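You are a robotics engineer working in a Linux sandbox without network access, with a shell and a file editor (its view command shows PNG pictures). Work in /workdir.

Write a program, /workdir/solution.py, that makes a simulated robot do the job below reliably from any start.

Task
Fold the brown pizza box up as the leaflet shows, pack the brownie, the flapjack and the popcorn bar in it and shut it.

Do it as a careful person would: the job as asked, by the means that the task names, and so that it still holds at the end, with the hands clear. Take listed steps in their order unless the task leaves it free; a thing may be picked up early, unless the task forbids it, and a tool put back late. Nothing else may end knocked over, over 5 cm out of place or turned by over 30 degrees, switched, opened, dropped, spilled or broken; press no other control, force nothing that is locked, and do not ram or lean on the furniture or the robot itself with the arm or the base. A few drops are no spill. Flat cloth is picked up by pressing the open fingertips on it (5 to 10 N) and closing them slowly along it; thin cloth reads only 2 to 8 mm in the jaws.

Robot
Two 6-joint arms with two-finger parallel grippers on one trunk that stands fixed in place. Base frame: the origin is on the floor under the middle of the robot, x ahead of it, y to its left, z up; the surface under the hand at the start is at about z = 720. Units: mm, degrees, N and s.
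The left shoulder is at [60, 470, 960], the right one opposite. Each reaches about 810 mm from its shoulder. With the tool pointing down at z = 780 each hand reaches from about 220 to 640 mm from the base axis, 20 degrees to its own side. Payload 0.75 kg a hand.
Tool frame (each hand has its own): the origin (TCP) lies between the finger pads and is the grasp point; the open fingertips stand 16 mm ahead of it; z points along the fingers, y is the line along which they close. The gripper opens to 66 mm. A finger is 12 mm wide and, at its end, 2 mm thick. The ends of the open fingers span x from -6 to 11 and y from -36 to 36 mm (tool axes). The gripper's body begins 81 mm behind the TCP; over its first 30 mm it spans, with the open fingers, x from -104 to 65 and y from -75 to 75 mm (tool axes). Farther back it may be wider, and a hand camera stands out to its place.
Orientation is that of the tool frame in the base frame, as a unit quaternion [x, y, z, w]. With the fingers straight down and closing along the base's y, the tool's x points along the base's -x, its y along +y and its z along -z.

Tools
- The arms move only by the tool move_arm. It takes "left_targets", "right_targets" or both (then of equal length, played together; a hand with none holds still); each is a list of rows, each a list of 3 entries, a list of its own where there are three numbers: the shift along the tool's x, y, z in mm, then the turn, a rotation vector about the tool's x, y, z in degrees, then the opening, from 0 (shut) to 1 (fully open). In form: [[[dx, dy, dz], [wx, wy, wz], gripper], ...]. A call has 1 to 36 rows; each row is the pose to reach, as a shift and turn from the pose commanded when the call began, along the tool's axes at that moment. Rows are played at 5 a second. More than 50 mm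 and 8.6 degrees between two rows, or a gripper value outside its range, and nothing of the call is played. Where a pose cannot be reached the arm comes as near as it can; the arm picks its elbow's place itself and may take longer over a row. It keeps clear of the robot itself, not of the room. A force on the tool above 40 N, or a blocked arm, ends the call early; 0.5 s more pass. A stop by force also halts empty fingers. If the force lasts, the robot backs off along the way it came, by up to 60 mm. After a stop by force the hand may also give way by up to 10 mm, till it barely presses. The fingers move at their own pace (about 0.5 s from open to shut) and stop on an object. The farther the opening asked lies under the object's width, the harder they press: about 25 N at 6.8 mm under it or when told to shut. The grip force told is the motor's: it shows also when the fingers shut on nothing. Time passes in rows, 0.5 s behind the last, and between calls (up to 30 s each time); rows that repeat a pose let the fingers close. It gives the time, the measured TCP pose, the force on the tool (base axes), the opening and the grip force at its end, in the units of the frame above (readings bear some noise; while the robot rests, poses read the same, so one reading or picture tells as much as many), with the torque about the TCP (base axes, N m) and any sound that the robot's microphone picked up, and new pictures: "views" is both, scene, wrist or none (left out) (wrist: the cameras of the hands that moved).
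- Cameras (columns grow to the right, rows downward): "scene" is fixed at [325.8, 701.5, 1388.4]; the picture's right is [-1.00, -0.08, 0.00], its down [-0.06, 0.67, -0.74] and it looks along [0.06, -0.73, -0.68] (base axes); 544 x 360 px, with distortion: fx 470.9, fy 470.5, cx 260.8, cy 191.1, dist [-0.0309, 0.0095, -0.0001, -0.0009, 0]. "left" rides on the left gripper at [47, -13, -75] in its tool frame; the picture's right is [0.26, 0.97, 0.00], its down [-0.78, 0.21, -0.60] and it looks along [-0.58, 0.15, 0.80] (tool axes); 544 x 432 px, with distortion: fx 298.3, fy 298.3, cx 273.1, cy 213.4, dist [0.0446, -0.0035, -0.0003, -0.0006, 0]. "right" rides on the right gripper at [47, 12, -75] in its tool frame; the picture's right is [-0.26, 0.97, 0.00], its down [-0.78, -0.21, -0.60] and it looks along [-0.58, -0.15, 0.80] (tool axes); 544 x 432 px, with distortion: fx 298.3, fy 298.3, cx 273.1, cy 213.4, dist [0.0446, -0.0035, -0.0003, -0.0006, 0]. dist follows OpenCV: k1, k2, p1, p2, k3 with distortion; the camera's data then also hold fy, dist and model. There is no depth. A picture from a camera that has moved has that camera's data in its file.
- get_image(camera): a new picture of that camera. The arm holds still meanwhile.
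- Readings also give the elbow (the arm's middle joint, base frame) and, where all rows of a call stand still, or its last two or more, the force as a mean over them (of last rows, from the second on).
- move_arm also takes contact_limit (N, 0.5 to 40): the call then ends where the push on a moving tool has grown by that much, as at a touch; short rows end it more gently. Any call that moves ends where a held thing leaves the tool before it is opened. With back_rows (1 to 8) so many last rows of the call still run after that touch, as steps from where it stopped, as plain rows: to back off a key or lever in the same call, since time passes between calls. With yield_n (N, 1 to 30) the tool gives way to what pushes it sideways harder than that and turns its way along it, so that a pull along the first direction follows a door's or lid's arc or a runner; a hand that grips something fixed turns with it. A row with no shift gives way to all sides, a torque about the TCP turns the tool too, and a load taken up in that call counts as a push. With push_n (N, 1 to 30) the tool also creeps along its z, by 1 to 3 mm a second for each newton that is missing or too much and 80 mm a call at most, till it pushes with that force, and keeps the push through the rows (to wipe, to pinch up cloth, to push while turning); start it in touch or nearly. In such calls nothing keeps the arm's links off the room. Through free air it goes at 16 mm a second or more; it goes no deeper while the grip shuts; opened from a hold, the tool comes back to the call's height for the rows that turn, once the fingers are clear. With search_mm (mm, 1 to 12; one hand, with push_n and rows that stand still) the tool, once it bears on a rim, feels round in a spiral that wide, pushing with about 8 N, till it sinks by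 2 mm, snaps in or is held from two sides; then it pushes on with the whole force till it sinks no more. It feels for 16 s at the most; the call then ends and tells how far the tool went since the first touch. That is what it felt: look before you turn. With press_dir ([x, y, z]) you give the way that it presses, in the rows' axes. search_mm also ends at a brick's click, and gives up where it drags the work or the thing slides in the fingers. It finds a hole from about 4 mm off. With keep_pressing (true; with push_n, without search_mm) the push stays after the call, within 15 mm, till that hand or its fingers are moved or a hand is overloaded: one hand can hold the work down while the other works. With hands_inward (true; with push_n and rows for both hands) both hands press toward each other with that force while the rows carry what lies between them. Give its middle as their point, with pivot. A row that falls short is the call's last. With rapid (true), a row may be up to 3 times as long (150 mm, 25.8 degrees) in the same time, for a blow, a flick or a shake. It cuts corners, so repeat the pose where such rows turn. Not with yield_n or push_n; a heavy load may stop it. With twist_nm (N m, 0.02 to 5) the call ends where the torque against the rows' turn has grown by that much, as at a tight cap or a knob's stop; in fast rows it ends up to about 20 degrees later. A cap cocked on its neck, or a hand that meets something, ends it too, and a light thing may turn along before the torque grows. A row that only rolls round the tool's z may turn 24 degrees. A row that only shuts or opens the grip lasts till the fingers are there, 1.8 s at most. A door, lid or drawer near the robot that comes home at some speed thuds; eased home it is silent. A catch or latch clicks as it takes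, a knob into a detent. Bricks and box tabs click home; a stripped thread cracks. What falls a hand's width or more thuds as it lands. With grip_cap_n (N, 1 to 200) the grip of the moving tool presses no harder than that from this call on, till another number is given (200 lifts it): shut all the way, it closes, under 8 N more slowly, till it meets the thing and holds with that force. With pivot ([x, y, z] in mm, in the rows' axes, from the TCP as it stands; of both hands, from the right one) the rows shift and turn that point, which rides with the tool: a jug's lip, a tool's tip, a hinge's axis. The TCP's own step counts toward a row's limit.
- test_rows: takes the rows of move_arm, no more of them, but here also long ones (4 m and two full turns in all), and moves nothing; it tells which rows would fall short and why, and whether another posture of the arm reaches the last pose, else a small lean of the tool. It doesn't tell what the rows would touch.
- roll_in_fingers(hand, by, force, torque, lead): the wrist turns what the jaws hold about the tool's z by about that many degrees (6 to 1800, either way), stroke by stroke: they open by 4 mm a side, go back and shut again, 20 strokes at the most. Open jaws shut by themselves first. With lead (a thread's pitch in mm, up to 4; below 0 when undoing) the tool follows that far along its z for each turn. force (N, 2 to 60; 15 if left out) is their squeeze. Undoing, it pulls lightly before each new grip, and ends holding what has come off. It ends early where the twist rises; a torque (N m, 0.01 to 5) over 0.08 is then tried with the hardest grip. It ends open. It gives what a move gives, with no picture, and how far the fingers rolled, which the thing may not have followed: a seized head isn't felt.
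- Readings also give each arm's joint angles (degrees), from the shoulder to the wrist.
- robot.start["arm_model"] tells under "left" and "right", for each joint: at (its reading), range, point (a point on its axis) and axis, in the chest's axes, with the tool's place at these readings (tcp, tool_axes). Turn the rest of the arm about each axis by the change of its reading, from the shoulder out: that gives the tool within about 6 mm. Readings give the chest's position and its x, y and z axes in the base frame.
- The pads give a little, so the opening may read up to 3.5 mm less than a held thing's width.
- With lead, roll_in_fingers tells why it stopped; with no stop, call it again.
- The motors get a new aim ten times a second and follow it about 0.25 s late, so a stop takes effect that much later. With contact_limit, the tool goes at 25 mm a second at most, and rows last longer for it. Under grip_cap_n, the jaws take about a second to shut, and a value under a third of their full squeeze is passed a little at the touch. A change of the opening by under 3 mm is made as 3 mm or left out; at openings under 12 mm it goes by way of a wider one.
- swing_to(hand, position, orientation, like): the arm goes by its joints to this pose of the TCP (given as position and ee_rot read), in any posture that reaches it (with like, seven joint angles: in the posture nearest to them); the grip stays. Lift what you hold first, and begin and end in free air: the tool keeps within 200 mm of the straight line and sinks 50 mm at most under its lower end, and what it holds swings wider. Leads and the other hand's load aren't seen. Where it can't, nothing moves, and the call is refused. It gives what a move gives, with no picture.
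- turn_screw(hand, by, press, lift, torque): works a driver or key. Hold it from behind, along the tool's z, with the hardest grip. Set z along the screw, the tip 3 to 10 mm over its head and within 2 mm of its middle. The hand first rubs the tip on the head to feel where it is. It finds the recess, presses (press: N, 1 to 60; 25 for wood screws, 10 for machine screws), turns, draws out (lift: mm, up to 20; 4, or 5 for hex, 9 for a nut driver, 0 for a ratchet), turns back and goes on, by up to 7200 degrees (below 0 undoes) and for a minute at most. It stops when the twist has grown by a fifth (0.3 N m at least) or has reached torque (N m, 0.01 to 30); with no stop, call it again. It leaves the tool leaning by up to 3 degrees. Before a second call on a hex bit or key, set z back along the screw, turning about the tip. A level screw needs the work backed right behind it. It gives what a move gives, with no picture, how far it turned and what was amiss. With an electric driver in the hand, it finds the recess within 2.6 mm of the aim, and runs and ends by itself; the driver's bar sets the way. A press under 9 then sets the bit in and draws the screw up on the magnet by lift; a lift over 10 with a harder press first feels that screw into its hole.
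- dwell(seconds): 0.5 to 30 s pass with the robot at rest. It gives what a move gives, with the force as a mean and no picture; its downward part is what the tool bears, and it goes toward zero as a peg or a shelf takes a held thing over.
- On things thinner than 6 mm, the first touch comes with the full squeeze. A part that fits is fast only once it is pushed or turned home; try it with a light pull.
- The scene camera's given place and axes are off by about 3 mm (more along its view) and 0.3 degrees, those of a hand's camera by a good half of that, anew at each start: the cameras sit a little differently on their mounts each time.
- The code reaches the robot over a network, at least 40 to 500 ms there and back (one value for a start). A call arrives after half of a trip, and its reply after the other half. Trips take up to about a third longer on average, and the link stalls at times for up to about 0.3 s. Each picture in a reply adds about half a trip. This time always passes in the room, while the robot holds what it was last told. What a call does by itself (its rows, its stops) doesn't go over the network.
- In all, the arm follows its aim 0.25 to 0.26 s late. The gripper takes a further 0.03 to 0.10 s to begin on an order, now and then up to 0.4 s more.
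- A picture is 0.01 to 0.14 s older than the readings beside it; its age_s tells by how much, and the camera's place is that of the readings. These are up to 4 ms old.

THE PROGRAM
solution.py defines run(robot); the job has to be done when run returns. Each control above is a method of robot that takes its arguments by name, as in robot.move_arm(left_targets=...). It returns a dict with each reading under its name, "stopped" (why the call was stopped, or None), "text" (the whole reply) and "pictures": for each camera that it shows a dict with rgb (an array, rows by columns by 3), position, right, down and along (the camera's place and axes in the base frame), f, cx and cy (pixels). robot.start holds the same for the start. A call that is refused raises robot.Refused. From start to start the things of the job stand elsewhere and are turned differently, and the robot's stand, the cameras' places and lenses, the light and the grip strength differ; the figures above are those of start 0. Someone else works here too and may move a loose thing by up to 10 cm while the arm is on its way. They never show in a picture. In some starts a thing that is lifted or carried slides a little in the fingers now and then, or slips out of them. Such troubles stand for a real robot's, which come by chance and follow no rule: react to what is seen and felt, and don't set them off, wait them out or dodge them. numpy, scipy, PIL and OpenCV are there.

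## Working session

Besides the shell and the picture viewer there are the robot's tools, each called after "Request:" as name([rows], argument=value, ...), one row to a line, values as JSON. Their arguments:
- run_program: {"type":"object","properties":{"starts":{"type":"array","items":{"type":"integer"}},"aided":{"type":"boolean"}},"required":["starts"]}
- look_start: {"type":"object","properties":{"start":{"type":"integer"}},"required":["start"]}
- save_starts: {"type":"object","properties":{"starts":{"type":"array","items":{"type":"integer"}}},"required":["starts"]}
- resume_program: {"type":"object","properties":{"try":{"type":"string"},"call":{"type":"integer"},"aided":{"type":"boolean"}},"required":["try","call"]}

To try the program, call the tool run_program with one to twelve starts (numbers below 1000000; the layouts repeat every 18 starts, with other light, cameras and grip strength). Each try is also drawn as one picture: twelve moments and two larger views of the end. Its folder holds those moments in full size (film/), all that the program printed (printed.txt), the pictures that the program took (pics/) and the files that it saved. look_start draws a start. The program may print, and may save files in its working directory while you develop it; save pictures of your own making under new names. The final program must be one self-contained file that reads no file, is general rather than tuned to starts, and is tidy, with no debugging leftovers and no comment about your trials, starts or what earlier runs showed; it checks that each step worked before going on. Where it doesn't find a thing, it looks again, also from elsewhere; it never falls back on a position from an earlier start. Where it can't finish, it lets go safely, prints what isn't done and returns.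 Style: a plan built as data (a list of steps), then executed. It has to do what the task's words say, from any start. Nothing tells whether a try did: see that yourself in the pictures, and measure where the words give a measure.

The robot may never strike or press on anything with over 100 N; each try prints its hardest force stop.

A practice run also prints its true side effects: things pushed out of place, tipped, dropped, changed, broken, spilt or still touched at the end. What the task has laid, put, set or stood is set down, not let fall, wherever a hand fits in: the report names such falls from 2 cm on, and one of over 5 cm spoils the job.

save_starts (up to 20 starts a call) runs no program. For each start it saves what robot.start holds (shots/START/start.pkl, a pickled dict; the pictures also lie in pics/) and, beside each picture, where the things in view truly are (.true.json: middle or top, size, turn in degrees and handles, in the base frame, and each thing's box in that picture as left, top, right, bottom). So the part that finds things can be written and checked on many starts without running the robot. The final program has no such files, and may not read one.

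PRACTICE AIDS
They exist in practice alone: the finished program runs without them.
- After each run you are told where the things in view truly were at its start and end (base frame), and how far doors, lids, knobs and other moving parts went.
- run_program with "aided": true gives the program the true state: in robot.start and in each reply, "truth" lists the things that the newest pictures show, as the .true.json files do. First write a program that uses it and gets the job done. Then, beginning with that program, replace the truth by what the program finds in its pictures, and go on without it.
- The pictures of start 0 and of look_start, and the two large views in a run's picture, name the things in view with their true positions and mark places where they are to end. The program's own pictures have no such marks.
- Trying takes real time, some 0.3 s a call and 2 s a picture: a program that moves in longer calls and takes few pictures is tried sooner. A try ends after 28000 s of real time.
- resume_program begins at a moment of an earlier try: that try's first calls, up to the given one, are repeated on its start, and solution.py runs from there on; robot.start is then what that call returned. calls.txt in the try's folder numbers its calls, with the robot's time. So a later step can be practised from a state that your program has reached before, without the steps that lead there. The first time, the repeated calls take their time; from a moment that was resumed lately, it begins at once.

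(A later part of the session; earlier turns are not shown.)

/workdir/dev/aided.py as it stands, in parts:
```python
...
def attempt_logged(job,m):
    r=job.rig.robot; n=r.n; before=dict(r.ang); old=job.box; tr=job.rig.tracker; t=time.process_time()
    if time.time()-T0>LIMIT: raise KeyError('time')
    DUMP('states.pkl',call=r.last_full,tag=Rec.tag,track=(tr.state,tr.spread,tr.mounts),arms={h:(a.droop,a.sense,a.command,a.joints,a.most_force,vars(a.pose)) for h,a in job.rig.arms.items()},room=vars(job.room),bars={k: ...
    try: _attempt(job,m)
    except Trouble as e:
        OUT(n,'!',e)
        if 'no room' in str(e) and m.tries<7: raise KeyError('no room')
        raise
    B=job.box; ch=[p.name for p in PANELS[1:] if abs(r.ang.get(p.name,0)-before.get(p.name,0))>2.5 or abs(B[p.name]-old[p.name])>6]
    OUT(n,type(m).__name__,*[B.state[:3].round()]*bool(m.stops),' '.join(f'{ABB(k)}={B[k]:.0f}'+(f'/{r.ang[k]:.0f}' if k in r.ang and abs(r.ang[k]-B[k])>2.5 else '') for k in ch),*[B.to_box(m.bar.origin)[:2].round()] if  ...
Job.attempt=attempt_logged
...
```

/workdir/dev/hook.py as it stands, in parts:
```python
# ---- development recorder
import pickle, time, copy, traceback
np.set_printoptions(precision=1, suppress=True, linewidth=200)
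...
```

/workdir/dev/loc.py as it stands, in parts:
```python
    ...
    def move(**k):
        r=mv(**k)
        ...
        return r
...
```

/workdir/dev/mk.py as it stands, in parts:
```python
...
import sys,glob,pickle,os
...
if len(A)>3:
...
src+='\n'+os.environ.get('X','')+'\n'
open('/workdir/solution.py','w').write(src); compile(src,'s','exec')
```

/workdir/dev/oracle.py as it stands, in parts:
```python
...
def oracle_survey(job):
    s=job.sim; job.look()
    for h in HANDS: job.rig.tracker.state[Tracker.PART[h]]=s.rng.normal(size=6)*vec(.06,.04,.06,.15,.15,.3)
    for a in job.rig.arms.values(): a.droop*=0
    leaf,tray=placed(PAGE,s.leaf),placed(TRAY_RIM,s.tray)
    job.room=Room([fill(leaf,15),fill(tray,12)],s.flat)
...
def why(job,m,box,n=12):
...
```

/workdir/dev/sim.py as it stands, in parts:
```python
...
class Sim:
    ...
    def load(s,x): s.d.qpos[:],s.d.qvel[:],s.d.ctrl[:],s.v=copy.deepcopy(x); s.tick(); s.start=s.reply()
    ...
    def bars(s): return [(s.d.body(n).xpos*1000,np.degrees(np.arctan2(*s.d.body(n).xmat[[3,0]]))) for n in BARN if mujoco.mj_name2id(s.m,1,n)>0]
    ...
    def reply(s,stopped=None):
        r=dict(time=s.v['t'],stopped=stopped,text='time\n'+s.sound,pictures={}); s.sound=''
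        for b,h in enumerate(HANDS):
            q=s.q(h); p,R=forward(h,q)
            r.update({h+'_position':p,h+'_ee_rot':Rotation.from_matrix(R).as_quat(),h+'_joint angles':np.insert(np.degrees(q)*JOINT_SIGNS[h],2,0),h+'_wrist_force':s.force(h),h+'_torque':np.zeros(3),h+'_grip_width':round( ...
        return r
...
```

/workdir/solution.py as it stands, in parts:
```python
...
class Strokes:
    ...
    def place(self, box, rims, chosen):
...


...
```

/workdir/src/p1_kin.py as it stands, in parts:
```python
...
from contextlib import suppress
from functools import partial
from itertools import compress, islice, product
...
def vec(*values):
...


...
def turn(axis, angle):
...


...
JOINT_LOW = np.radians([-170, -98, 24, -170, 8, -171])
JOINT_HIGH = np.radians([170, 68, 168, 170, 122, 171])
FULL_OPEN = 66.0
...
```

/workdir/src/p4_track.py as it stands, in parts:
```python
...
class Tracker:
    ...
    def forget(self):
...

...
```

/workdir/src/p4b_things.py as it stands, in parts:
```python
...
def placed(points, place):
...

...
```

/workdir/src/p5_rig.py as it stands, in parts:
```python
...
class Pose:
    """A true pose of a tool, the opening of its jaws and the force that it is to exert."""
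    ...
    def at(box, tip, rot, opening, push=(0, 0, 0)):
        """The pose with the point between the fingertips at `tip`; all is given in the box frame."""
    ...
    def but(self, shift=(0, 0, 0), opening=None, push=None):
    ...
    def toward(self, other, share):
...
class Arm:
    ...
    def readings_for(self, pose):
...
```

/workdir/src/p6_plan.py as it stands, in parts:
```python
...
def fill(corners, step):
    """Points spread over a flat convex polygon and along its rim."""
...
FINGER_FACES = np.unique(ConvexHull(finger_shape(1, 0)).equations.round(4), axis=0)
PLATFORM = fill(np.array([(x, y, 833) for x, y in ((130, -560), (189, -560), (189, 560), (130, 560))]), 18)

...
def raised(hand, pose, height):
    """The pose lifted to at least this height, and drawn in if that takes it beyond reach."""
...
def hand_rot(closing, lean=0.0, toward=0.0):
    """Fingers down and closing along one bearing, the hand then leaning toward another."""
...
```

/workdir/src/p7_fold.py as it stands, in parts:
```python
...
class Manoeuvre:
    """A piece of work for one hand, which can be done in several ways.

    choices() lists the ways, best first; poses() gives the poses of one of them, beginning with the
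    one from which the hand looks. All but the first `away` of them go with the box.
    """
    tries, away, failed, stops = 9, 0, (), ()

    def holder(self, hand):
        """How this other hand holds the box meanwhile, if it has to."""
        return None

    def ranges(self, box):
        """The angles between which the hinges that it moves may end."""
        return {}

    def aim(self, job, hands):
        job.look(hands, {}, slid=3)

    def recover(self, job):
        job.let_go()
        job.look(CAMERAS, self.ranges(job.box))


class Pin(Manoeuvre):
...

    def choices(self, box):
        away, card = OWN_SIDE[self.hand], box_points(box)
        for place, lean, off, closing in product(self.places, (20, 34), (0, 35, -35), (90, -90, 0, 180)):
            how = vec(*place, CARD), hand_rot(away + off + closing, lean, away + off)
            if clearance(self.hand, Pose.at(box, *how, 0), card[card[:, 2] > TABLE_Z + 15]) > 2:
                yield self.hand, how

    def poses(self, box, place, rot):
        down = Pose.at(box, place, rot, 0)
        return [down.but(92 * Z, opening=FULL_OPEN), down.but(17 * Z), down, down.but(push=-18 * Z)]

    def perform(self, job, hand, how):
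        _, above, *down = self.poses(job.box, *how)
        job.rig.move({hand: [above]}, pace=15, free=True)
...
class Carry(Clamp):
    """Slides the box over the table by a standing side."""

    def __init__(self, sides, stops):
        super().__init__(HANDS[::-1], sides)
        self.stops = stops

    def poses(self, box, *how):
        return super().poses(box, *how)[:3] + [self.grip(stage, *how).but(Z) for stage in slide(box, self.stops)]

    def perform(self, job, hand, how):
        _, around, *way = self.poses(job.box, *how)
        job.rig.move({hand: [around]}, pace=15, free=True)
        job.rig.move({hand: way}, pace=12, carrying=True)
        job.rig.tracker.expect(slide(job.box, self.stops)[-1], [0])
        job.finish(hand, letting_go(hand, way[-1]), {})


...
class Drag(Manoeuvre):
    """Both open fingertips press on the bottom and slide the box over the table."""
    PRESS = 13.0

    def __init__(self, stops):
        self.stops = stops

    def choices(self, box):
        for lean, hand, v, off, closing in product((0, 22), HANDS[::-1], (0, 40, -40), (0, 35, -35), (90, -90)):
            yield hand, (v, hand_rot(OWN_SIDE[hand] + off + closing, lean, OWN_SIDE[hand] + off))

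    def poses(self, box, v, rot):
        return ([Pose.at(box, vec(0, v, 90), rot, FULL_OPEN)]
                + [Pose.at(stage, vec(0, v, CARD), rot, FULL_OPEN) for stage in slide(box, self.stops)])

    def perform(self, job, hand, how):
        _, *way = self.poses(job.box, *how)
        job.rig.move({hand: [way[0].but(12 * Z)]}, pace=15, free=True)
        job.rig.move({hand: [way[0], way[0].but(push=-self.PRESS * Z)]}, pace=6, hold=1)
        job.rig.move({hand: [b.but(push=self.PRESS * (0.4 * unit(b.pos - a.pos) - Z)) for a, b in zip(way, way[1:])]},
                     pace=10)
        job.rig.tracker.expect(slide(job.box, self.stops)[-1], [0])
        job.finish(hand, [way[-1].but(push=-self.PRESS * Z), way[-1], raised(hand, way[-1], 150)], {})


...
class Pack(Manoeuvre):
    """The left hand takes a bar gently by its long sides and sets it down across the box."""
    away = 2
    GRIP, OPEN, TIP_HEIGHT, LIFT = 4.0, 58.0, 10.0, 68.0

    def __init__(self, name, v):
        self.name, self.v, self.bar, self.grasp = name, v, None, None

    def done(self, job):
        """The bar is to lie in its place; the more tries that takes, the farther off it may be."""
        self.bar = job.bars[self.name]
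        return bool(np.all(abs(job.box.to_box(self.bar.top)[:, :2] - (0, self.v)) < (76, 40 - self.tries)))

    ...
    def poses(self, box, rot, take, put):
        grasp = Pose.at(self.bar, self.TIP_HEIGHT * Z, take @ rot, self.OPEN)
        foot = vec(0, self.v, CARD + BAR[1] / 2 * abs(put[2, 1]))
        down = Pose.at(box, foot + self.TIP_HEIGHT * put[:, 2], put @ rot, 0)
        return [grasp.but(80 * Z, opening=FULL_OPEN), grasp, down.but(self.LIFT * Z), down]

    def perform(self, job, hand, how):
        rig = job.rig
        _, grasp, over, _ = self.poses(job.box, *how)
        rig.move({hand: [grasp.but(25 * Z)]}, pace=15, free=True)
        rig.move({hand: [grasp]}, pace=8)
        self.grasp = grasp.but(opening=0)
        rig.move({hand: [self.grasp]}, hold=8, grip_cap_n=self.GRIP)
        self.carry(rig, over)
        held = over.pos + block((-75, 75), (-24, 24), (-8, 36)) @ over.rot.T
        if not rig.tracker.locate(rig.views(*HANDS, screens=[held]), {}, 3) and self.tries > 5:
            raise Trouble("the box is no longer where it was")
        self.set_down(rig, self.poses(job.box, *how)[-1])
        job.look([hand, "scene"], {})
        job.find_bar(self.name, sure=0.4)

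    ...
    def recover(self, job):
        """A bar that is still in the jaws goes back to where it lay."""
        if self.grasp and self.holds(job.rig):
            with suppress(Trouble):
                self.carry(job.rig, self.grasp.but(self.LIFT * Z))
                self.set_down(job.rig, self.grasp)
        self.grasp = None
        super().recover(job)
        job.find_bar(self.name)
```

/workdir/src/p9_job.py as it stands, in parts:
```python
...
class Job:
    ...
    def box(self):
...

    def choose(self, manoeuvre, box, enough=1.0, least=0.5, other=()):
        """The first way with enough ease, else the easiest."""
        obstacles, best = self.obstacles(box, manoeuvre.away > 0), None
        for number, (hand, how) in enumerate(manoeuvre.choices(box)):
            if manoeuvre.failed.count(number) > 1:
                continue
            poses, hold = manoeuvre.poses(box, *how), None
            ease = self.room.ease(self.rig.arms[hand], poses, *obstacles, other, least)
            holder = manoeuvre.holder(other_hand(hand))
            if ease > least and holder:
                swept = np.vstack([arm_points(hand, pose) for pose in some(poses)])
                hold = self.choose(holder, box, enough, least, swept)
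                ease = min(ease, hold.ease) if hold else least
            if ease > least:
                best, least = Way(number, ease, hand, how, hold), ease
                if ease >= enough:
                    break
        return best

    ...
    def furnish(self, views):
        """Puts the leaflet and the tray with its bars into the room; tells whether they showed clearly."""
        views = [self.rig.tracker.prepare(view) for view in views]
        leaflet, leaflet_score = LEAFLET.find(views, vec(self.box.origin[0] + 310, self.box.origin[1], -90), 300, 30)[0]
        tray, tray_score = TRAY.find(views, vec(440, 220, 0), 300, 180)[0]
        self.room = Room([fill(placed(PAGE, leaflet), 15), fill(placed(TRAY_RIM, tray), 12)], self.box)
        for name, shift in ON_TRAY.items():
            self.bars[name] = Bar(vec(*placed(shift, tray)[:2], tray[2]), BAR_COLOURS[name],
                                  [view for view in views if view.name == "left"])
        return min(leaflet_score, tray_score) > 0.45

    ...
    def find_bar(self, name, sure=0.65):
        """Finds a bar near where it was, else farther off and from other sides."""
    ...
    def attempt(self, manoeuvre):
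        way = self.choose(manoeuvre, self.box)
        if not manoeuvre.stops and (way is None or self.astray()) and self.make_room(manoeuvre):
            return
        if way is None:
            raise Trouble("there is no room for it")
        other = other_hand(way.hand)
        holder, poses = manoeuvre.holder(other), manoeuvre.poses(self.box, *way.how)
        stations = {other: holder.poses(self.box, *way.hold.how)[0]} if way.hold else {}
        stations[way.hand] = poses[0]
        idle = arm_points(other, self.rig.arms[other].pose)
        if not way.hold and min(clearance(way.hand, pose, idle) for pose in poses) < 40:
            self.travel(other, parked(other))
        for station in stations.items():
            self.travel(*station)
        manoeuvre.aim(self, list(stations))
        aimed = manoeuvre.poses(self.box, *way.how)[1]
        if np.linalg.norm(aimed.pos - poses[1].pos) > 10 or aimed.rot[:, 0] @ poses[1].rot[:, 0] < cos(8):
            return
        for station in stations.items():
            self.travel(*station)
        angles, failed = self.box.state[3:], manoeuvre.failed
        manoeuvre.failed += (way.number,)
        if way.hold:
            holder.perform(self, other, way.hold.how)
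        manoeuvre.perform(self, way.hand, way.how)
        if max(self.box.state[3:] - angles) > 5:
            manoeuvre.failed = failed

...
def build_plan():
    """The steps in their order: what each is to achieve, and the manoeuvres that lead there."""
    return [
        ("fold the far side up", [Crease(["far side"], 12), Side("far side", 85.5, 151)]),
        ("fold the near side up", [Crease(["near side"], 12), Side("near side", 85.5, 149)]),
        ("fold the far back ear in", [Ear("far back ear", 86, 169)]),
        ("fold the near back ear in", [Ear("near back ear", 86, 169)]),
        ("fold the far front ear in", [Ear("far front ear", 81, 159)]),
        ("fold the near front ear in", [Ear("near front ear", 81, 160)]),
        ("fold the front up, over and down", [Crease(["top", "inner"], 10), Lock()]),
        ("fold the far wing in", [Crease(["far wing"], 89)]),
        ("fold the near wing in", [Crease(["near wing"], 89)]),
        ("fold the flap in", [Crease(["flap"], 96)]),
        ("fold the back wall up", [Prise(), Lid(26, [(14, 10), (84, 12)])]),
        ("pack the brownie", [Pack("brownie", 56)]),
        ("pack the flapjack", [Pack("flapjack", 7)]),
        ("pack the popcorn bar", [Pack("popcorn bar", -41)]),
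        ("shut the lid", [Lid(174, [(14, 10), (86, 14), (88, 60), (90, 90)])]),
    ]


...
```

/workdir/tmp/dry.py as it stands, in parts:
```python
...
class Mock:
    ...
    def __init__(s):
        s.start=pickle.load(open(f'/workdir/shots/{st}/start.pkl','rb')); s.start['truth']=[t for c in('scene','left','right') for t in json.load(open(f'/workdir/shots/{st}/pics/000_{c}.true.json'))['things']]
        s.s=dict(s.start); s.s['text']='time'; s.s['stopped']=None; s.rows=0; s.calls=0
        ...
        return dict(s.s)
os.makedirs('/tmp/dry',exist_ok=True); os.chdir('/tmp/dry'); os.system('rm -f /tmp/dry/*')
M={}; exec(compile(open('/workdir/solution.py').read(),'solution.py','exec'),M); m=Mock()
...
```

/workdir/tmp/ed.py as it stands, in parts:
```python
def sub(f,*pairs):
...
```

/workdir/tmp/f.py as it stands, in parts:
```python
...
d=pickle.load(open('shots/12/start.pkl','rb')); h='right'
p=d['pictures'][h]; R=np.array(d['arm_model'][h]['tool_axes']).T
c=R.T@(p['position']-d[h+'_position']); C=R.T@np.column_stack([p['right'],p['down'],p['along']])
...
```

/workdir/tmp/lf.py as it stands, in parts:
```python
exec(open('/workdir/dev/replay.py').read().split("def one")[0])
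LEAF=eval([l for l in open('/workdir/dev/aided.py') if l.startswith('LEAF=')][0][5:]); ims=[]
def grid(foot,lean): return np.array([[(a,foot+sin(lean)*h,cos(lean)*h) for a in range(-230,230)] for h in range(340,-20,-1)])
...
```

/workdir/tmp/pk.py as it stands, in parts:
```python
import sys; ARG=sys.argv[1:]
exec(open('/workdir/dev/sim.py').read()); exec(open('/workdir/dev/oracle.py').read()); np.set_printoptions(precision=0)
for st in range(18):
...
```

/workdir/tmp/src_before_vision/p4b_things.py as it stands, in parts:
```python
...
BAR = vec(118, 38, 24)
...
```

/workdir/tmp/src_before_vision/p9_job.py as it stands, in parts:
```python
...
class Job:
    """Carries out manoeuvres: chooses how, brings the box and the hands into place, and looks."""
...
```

```bash
cd /workdir; export OMP_NUM_THREADS=1; python3 - <<'E'
exec(open('tmp/ed.py').read())
sub('src/p6_plan.py',("(189, -560), (189, 560)","(186, -560), (186, 560)"))
sub('src/p9_job.py',("fill(placed(TRAY_RIM, tray), 12)","fill(placed(TRAY_RIM * (1, 1, -0.4), tray), 12)"),
("if not manoeuvre.stops and (way","if manoeuvre.wants_room and (way"),
('[Pack("brownie", 56)]','[Nudge("brownie"), Pack("brownie", 56)]'),('[Pack("flapjack", 7)]','[Nudge("flapjack"), Pack("flapjack", 7)]'),('[Pack("popcorn bar", -41)]','[Nudge("popcorn bar"), Pack("popcorn bar", -41)]'))
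sub('dev/oracle.py',("placed(TRAY_RIM,s.tray)","placed(TRAY_RIM*(1,1,-.4),s.tray)"))
sub('dev/aided.py',("bool(m.stops)","hasattr(m,'stops')"))
sub('src/p7_fold.py',("tries, away, failed, stops = 9, 0, (), ()","tries, away, failed, wants_room = 9, 0, (), True"),
('''    """Slides the box over the table by a standing side."""
''','''    """Slides the box over the table by a standing side."""
    wants_room = False
'''),("    PRESS = 13.0\n","    wants_room, PRESS = False, 13.0\n"),
(("    def choices(self, box):\n        for slant","        foot = "),'''    def choices(self, box):
        for slant, roll, pitch, take, put in product(self.SLANTS, (0, 10, 18), self.PITCHES, (0, 180), (0, 180)):
            if roll == 0 or self.v > 0:
                yield "left", (hand_rot(90, pitch), turn(X, slant) @ turn(Z, take), turn(X, roll) @ turn(Z, put))

    @classmethod
    def taking(cls, bar, rot):
        """The hand above the bar, and with its jaws around it."""
        around = Pose.at(bar, max(cls.TIP_HEIGHT, 4 + cls.OPEN / 2 * abs(rot[2, 1])) * Z, rot, cls.OPEN)
        return [around.but(80 * Z, opening=FULL_OPEN), around]

    def poses(self, box, rot, take, put):
'''),
("        return [grasp.but(80 * Z, opening=FULL_OPEN), grasp, down.but(self.LIFT * Z), down]","        return [*self.taking(self.bar, take @ rot), down.but(self.LIFT * Z), down]"),
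("4.0, 58.0, 10.0, 68.0\n","4.0, 56.0, 10.0, 68.0\n    SLANTS, PITCHES = (0, 10, -10, 16, -16, 21, -21), (0, 15, -15, 25, -25, 36, -36)\n"),
(("        _, grasp, over, _ =","        rig.move({hand: [self.grasp]}"),'''        _, around, over, _ = self.poses(job.box, *how)
        rig.move({hand: [around.but(25 * Z)]}, pace=15, free=True)
        rig.move({hand: [around]}, pace=8)
        self.grasp = Pose.at(self.bar, self.TIP_HEIGHT * Z, how[1] @ how[0], 0)
'''),
("""        super().recover(job)
        job.find_bar(self.name)

""",'''        super().recover(job)
        job.find_bar(self.name)


class Nudge(Manoeuvre):
    """Both fingertips push a bar that the hand cannot take sideways, to where it can."""
    tries, away, wants_room = 4, 3, False

    def __init__(self, name):
        self.name, self.bar, self.shifts = name, None, []

    def ease(self, job, shift):
        bar, obstacles, best = copy(self.bar), job.obstacles(job.box, True), 0
        bar.put(bar.place + shift * bar.axes[:, 1])
        for slant, pitch, closing in product(Pack.SLANTS, Pack.PITCHES, (90, -90)):
            if best < 1:
                poses = Pack.taking(bar, turn(X, slant) @ hand_rot(closing, pitch))
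                best = max(best, job.room.ease(job.rig.arms["left"], poses, *obstacles, least=best))
        return best

    def done(self, job):
        self.bar = job.bars[self.name]
        if self.ease(job, 0) > 0.6:
            return True
        self.shifts = [1.4 * shift for shift in (12, -12, 25, -25, 45, -45, 70, -70) if self.ease(job, shift) > 0.6]
        return False

    def aim(self, job, hands):
        job.find_bar(self.name)

    def choices(self, box):
        for shift, lean, closing in product(self.shifts, (0, 20, 35, 45, 55), (0, 180)):
            yield "left", (shift, hand_rot(closing, lean, np.sign(shift) * 90))

    def poses(self, box, shift, rot):
        touch = -np.sign(shift) * (BAR[1] / 2 + 5 + 11 * abs(rot[1, 2] / rot[2, 2]))
        before, after = (Pose.at(self.bar, vec(0, touch + way, 14), rot, FULL_OPEN) for way in (-8 * np.sign(shift), shift))
        return [before.but(60 * Z), before, after]

    def perform(self, job, hand, how):
        _, before, after = self.poses(job.box, *how)
        job.rig.move({hand: [before]}, pace=12, free=True)
        job.rig.move({hand: [after, after.toward(before, 0.15)]}, pace=6)
        self.bar.put(self.bar.place + how[0] * self.bar.axes[:, 1])
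        job.rig.move({hand: [raised(hand, job.rig.arms[hand].pose, 110)]}, pace=15, free=True)
        job.find_bar(self.name)

'''))
sub('src/p1_kin.py',("from functools","from copy import copy\nfrom functools"))
sub('dev/hook.py',("import pickle, time, copy, traceback","import pickle, time, traceback"))
E
grep -n "copy" dev/sim.py | head -3 | cut -c1-120; python3 tmp/pk.py | sed -n '7,8p;17p'; python3 dev/loc.py 16 13 15 | cut -c1-300; ls /tmp/st | grep '^7_' | tr '\n' ' '; cp /tmp/st/7_15 /tmp/st/7_11; python3 dev/loc.py 7 11 15 | cut -c1-300
```

```text
2:import sys,os,glob,pickle,json,time,mujoco,copy
48:    def save(s): return copy.deepcopy((s.d.qpos,s.d.qvel,s.d.ctrl,s.v))
49:    def load(s,x): s.d.qpos[:],s.d.qvel[:],s.d.ctrl[:],s.v=copy.deepcopy(x); s.tick(); s.start=s.reply()
6 57:[ 2. 25. 17.] 58:[ 2. 18. 17.] 6:[ 1. 34. 13.]
7 2:[ 1. 32. 11.] 56:[ 2. 17. 17.] 61:[ 2. 24. 17.]
16 51:[ 2. 12. 17.] 15:[ 1. 13. 13.] 0:[ -2. -13.  17.]
7_1 7_10 7_11 7_12 7_13 7_14 7_15 7_16 7_17 7_18 7_19 7_2 7_3 7_4 7_5 7_6 7_7 7_8 7_9 Traceback (most recent call last):
  File "/workdir/dev/loc.py", line 43, in <module>
    for r in (mp.Pool(2).imap(one,sts) if len(sts)>1 else map(one,sts)): print(r,flush=True)
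              ^^^^^^^^^^^^^^^^^^^^^^^^^^^^^^^^^^^^^^^^^^^^^^^^^^^^^^^^
  File "/workdir/dev/loc.py", line 10, in one
    if a: s.load(pickle.load(open(f'/tmp/st/{st}_{a}','rb')))
          ~~~~~~^^^^^^^^^^^^^^^^^^^^^^^^^^^^^^^^^^^^^^^^^^^^^
  File "<string>", line 49, in load
AttributeError: 'function' object has no attribute 'deepcopy'
Traceback (most recent call last):
  File "/workdir/dev/loc.py", line 43, in <module>
    for r in (mp.Pool(2).imap(one,sts) if len(sts)>1 else map(one,sts)): print(r,flush=True)
              ^^^^^^^^^^^^^^^^^^^^^^^^^^^^^^^^^^^^^^^^^^^^^^^^^^^^^^^^
  File "/workdir/dev/loc.py", line 10, in one
    if a: s.load(pickle.load(open(f'/tmp/st/{st}_{a}','rb')))
          ~~~~~~^^^^^^^^^^^^^^^^^^^^^^^^^^^^^^^^^^^^^^^^^^^^^
  File "<string>", line 49, in load
AttributeError: 'function' object has no attribute 'deepcopy'
```

```bash
cd /workdir; export OMP_NUM_THREADS=1; sed -i 's/^import sys,os,glob,pickle,json,time,mujoco,copy$/import sys,os,glob,pickle,json,time,mujoco; from copy import deepcopy/; s/copy\.deepcopy/deepcopy/g' dev/sim.py; (python3 dev/loc.py 16 13 15 | cut -c1-300) & python3 dev/loc.py 7 11 15 | cut -c1-300; wait
```

```text
16: 1279s (0) !there is no room for it, FAILED 13
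7: 1060s (13) P[ 2. 57. 15.], P[ 1.  6. 15.], P[  0. -41.  15.], back=90 lid=91
```

```bash
cd /workdir; export OMP_NUM_THREADS=1; python3 - <<'E'
import sys; ARG=[]
exec(open('/workdir/dev/sim.py').read()); exec(open('/workdir/dev/oracle.py').read()); np.set_printoptions(precision=0)
s=Sim(16); s.last_y=-999; s.load(pickle.load(open('/tmp/st/16_13','rb'))); job=Job(s); job.sim=s; oracle_survey(job); m=Nudge('popcorn bar'); print(m.done(job),m.shifts,m.bar.place)
for sh in(-45,-70,-90,-110,45,70): print(sh,round(m.ease(job,sh),2),end=' | ')
m.shifts=m.shifts or [-100]; print(); why(job,m,job.box,10)
for lean in (35,45,55): print([np.degrees(job.rig.arms['left'].readings_for(p)) for p in m.poses(job.box,-100,hand_rot(0,lean,-90))])
E
```

```text
False [-62.99999999999999, -98.0] [ 661.  126. -119.]
-45 0.89 | -70 1.27 | -90 1.38 | -110 1.3 | 45 0 | 70 0 | 
left [-62.99999999999999] lee -13 q3@0/3 solid 21 card 60 table 102 y 687 hold None
left [-62.99999999999999] lee -13 q3@0/3 solid 21 card 60 table 102 y 684 hold None
left [-62.99999999999999] lee -13 q3@0/3 solid 17 card 54 table 80 y 688 hold None
left [-62.99999999999999] lee -13 q3@0/3 solid 16 card 56 table 76 y 685 hold None
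left [-62.99999999999999] lee -15 q2@1/3 solid 16 card 44 table 40 y 688 hold None
left [-62.99999999999999] lee -15 q2@1/3 solid 14 card 43 table 51 y 685 hold None
left [-62.99999999999999] lee -7 q6@0/3 solid 15 card 38 table 13 y 687 hold None
left [-62.99999999999999] lee -4 q2@1/3 solid 13 card 34 table 33 y 685 hold None
left [-62.99999999999999] lee -5 q4@2/3 solid 0 card 28 table -15 y 686 hold None
left [-62.99999999999999] lee -5 q4@2/3 solid 15 card 24 table 15 y 684 hold None
[array([-30.,  75.,  16.,   0.,  54., 179.]), array([-30.,  83.,  11.,   0.,  51., 179.]), array([-30.,  50.,  80.,   2.,  15., 177.])]
[array([-30.,  63.,  45.,   1.,  27., 178.]), array([-30.,  71.,  42.,   2.,  23., 178.]), array([-30.,  50.,  87., 159.,   2.,  21.])]
[array([-30.,  61.,  55.,   5.,   9., 174.]), array([-30.,  69.,  51.,   9.,   5., 170.]), array([-30.,  52.,  91., 177.,  18.,   2.])]
```

```bash
cd /workdir; export OMP_NUM_THREADS=1; python3 - <<'E'
import pickle
r=pickle.load(open('/workdir/shots/16/start.pkl','rb')); m=r['arm_model']['left']; print([j['range'] for j in (m['joints'] if isinstance(m,dict) else m)])
exec(open('tmp/ed.py').read())
sub('src/p1_kin.py',("[170, 68,","[170, 71.5,"))
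sub('src/p7_fold.py',(("        for shift, lean, closing in product(self.shifts","        return [before.but(60 * Z), before, after]"),'''        return (("left", how) for how in product(self.shifts, (0, 20, 35, 42, 46, 50), (0, 180)))

    def poses(self, box, shift, lean, closing):
        sign = np.sign(shift)
        before, after = (Pose.at(self.bar, vec(0, way - sign * (BAR[1] / 2 + 5 + 0.2 * angle), 16),
                                 hand_rot(closing, angle, sign * 90), FULL_OPEN)
                         for way, angle in ((-3 * sign, lean), (shift, 0.7 * lean)))
'''),("tries, away, wants_room = 4, 3, False","tries, away, wants_room, least_ease = 4, 3, False, 0.05"),
("tries, away, failed, wants_room = 9, 0, (), True","tries, away, failed, wants_room, least_ease = 9, 0, (), True, 0.5"))
sub('src/p9_job.py',("enough=1.0, least=0.5, other=()):","enough=1.0, least=0.0, other=()):"),("""manoeuvre.away > 0), None
""","""manoeuvre.away > 0), None
        least = max(least, manoeuvre.least_ease)
"""))
E
python3 dev/loc.py 16 13 15 | cut -c1-300; sed -i 's/"failed" /"failed" /' dev/aided.py; X="WATCHES={14:(8,'both')}" python3 dev/mk.py aided 0 15; python3 -m pyflakes solution.py 2>&1 | head -5
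cat > tmp/dry2.py <<'E'
# runs solution.py against the local sim with fixed logged pictures: catches plain coding errors only
import sys,os; ARG=[]
exec(open('/workdir/dev/sim.py').read()); st=int(sys.argv[1]); s=Sim(st); s.last_y=-999; P=pickle.load(open(f'/workdir/shots/{st}/start.pkl','rb'))['pictures']
s.start['pictures']=P; s.get_image=lambda camera:dict(pictures={camera:dict(P[camera])},text='')
G={}; os.makedirs('/tmp/dry',exist_ok=True); os.system('rm -f /tmp/dry/*'); os.chdir('/tmp/dry'); exec(compile(open('/workdir/solution.py').read(),'/workdir/solution.py','exec'),G)
T=G['Tracker']; loc=T.locate; cnt=[0]
def locate(tr,*a):
    cnt[0]+=1
    if cnt[0]<12 or a[1] and cnt[0]%3==0: loc(tr,*a)
    tr.forget(); tr.state[:17]=s.box().state; return cnt[0]!=9
T.locate=locate; B=G['Bar']; bl=B.locate
def blocate(b,*a):
    bl(b,*a); p,y=min(s.bars(),key=lambda x:np.linalg.norm(x[0][:2]-b.place[:2])); b.put(vec(*p[:2],b.place[2]+(y-b.place[2]+90)%180-90)); return True
B.locate=blocate
for n,p in(('TRAY',s.tray),('LEAFLET',s.leaf)): G[n].find=lambda *a,f=G[n].find,p=p:f(*a) and [(p,1)]
G['run'](s); os.system("cat out.txt | cut -c1-60 | tr '\\n' '|'; grep -A12 EXC log.txt")
E
timeout 500 python3 tmp/dry2.py 9
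```

```text
16: 1279s (0) !there is no room for it, FAILED 13
python3.13: No module named pyflakes
LOST@1/0.1|LOST@2/0.1|LOST@3/0.1|LOST@4/0.1|LOST@5/0.1|LOST@6/0.1|STEP 0 t35|LOST@7/3|LOST@8/36|LOST@9/125|21 Crease FS=19|LOST@10/3|LOST@11/36|37 Side FS=90|STEP 1 t111|54 Crease NS=18|67 Side NS=91|STEP 2 t192|83 Carry [375. -76. 182.] |83 Ear |91 Ear FBE=102|STEP 3 t252|105 Ear NBE=104|STEP 4 t277|LOST@12/36|118 Ear FFE=95 FBE=94|STEP 5 t310|132 Ear NFE=97|STEP 6 t345|146 Carry [ 362. -129.  200.] |146 Crease |LOST@13/36|153 Crease top=9 inner=20|165 Carry [350. -73. 182.] |165 Lock |172 Lock front=90 top=89 inner=90 FBE=103|STEP 7 t667|LOST@14/36|210 Crease FW=25|222 Crease FW=71|233 Crease FW=102|STEP 8 t744|243 Carry [372. -54. 183.] |243 Crease |251 Crease NW=20|262 Crease |LOST@15/36|273 Crease |284 Crease NW=45|295 Crease NW=68|LOST@16/36|305 Crease NW=101|STEP 9 t908|315 Crease flap=24|326 Crease flap=39|LOST@17/36|337 Crease flap=81|348 Crease flap=109|STEP 10 t1011|359 Prise back=15|LOST@18/36|374 Lid back=31 lid=10|STEP 11 t1084|bar 392 30 False [358.  235.2 -91. ] [0. 0. 0.] 0.05|bar 405 30 False [415.2 -65.5  19.1] [0. 0. 0.] 0.11|390 Pack  [ 0. 54.]|STEP 12 t1120|bar 407 30 False [428. 234. -91.] [0. 0. 0.] 0.11|405 Pack  [1. 6.]|STEP 13 t1157|bar 422 30 False [498.  232.8 -91. ] [0. 0. 0.] 0.11|420 Pack  [  1. -41.]|STEP 14 t1194|435 Lid back=90 lid=91|END t1243 cpu188|Traceback (most recent call last):
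  File "<stdin>", line 2, in <module>
KeyError: 'joints'
```

```bash
cd /workdir && wc -l src/* && python3 -c "
import pickle
s=pickle.load(open('shots/16/start.pkl','rb'))
print(s['arm_model']['left'])
" && cat tmp/ed.py && grep -n JOINT src/*.py
```

```text
   122 src/p1_kin.py
   139 src/p2_box.py
   168 src/p3_view.py
   308 src/p4_track.py
   106 src/p4b_things.py
   162 src/p5_rig.py
   122 src/p6_plan.py
   647 src/p7_fold.py
   292 src/p9_job.py
  2066 total
{'at': [43.75, 20.48, 0.0, 79.19, 0.12, 81.66, 43.52], 'range': [[-175.0, 175.0], [-104.0, 70.0], [0.0, 0.0], [2.0, 178.0], [-175.0, 175.0], [-105.0, 126.0], [-175.0, 175.0]], 'point': [[60.0, 470.0, -48.0], [60.0, 470.0, 0.0], [60.0, 470.0, 0.0], [176.1, 358.8, 260.2], [318.5, 222.5, 226.6], [389.7, 154.3, 209.8], [387.8, 155.8, 105.1]], 'axis': [[0.0, 0.0, -1.0], [0.6916, 0.7223, 0.0], [0.0, 0.0, 0.0], [0.6916, 0.7223, 0.0], [-0.7121, 0.6817, 0.168], [0.6913, 0.7226, -0.0021], [0.0182, -0.0145, 0.9997]], 'slides': [False, False, False, False, False, False, False], 'tcp': [386.2, 157.2, 10.1], 'tool_axes': [[-0.9998, 0.0028, 0.0175], [0.0031, 0.9999, 0.0144], [-0.0174, 0.0145, -0.9997]]}
def sub(f,*pairs):
    s=open(f).read()
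    for a,b in pairs:
        if isinstance(a,tuple):
            assert s.count(a[0])==1,(f,a[0],s.count(a[0]))
            i=s.index(a[0]); j=s.index(a[1],i) if a[1] else len(s); s=s[:i]+b+s[j:]
        else:
            assert s.count(a)==1,(f,a,s.count(a)); s=s.replace(a,b)
    open(f,'w').write(s)
src/p1_kin.py:65:JOINT_SIGNS = {"left": vec(-1, 1, 1, -1, 1, -1), "right": np.ones(6)}
src/p1_kin.py:66:JOINT_LOW = np.radians([-170, -98, 24, -170, 8, -171])
src/p1_kin.py:67:JOINT_HIGH = np.radians([170, 68, 168, 170, 122, 171])
src/p1_kin.py:109:    return bool(np.all(q >= JOINT_LOW) and np.all(q <= JOINT_HIGH))
src/p1_kin.py:114:    q = np.radians(np.delete(reply[hand + "_joint angles"], 2)) * JOINT_SIGNS[hand]
src/p5_rig.py:3:JOINT_FRICTION = np.radians([0.22, 0.65, 0.45, 0.15, 0.15, 0.35])
src/p5_rig.py:4:JOINT_STIFFNESS = vec(85, 360, 290, 85, 50, 10.4) * 1000
src/p5_rig.py:71:        return np.degrees(np.minimum(q - JOINT_LOW, JOINT_HIGH - q).min((0, -1)))
src/p5_rig.py:90:            give = levers @ push / JOINT_STIFFNESS
src/p5_rig.py:91:            pos, rot = self.command = forward(self.hand, joints - self.droop + self.sense * JOINT_FRICTION + give)
src/p6_plan.py:89:    while inverse(hand, pose.pos, pose.rot)[2] < JOINT_LOW[2] + np.radians(5):
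```

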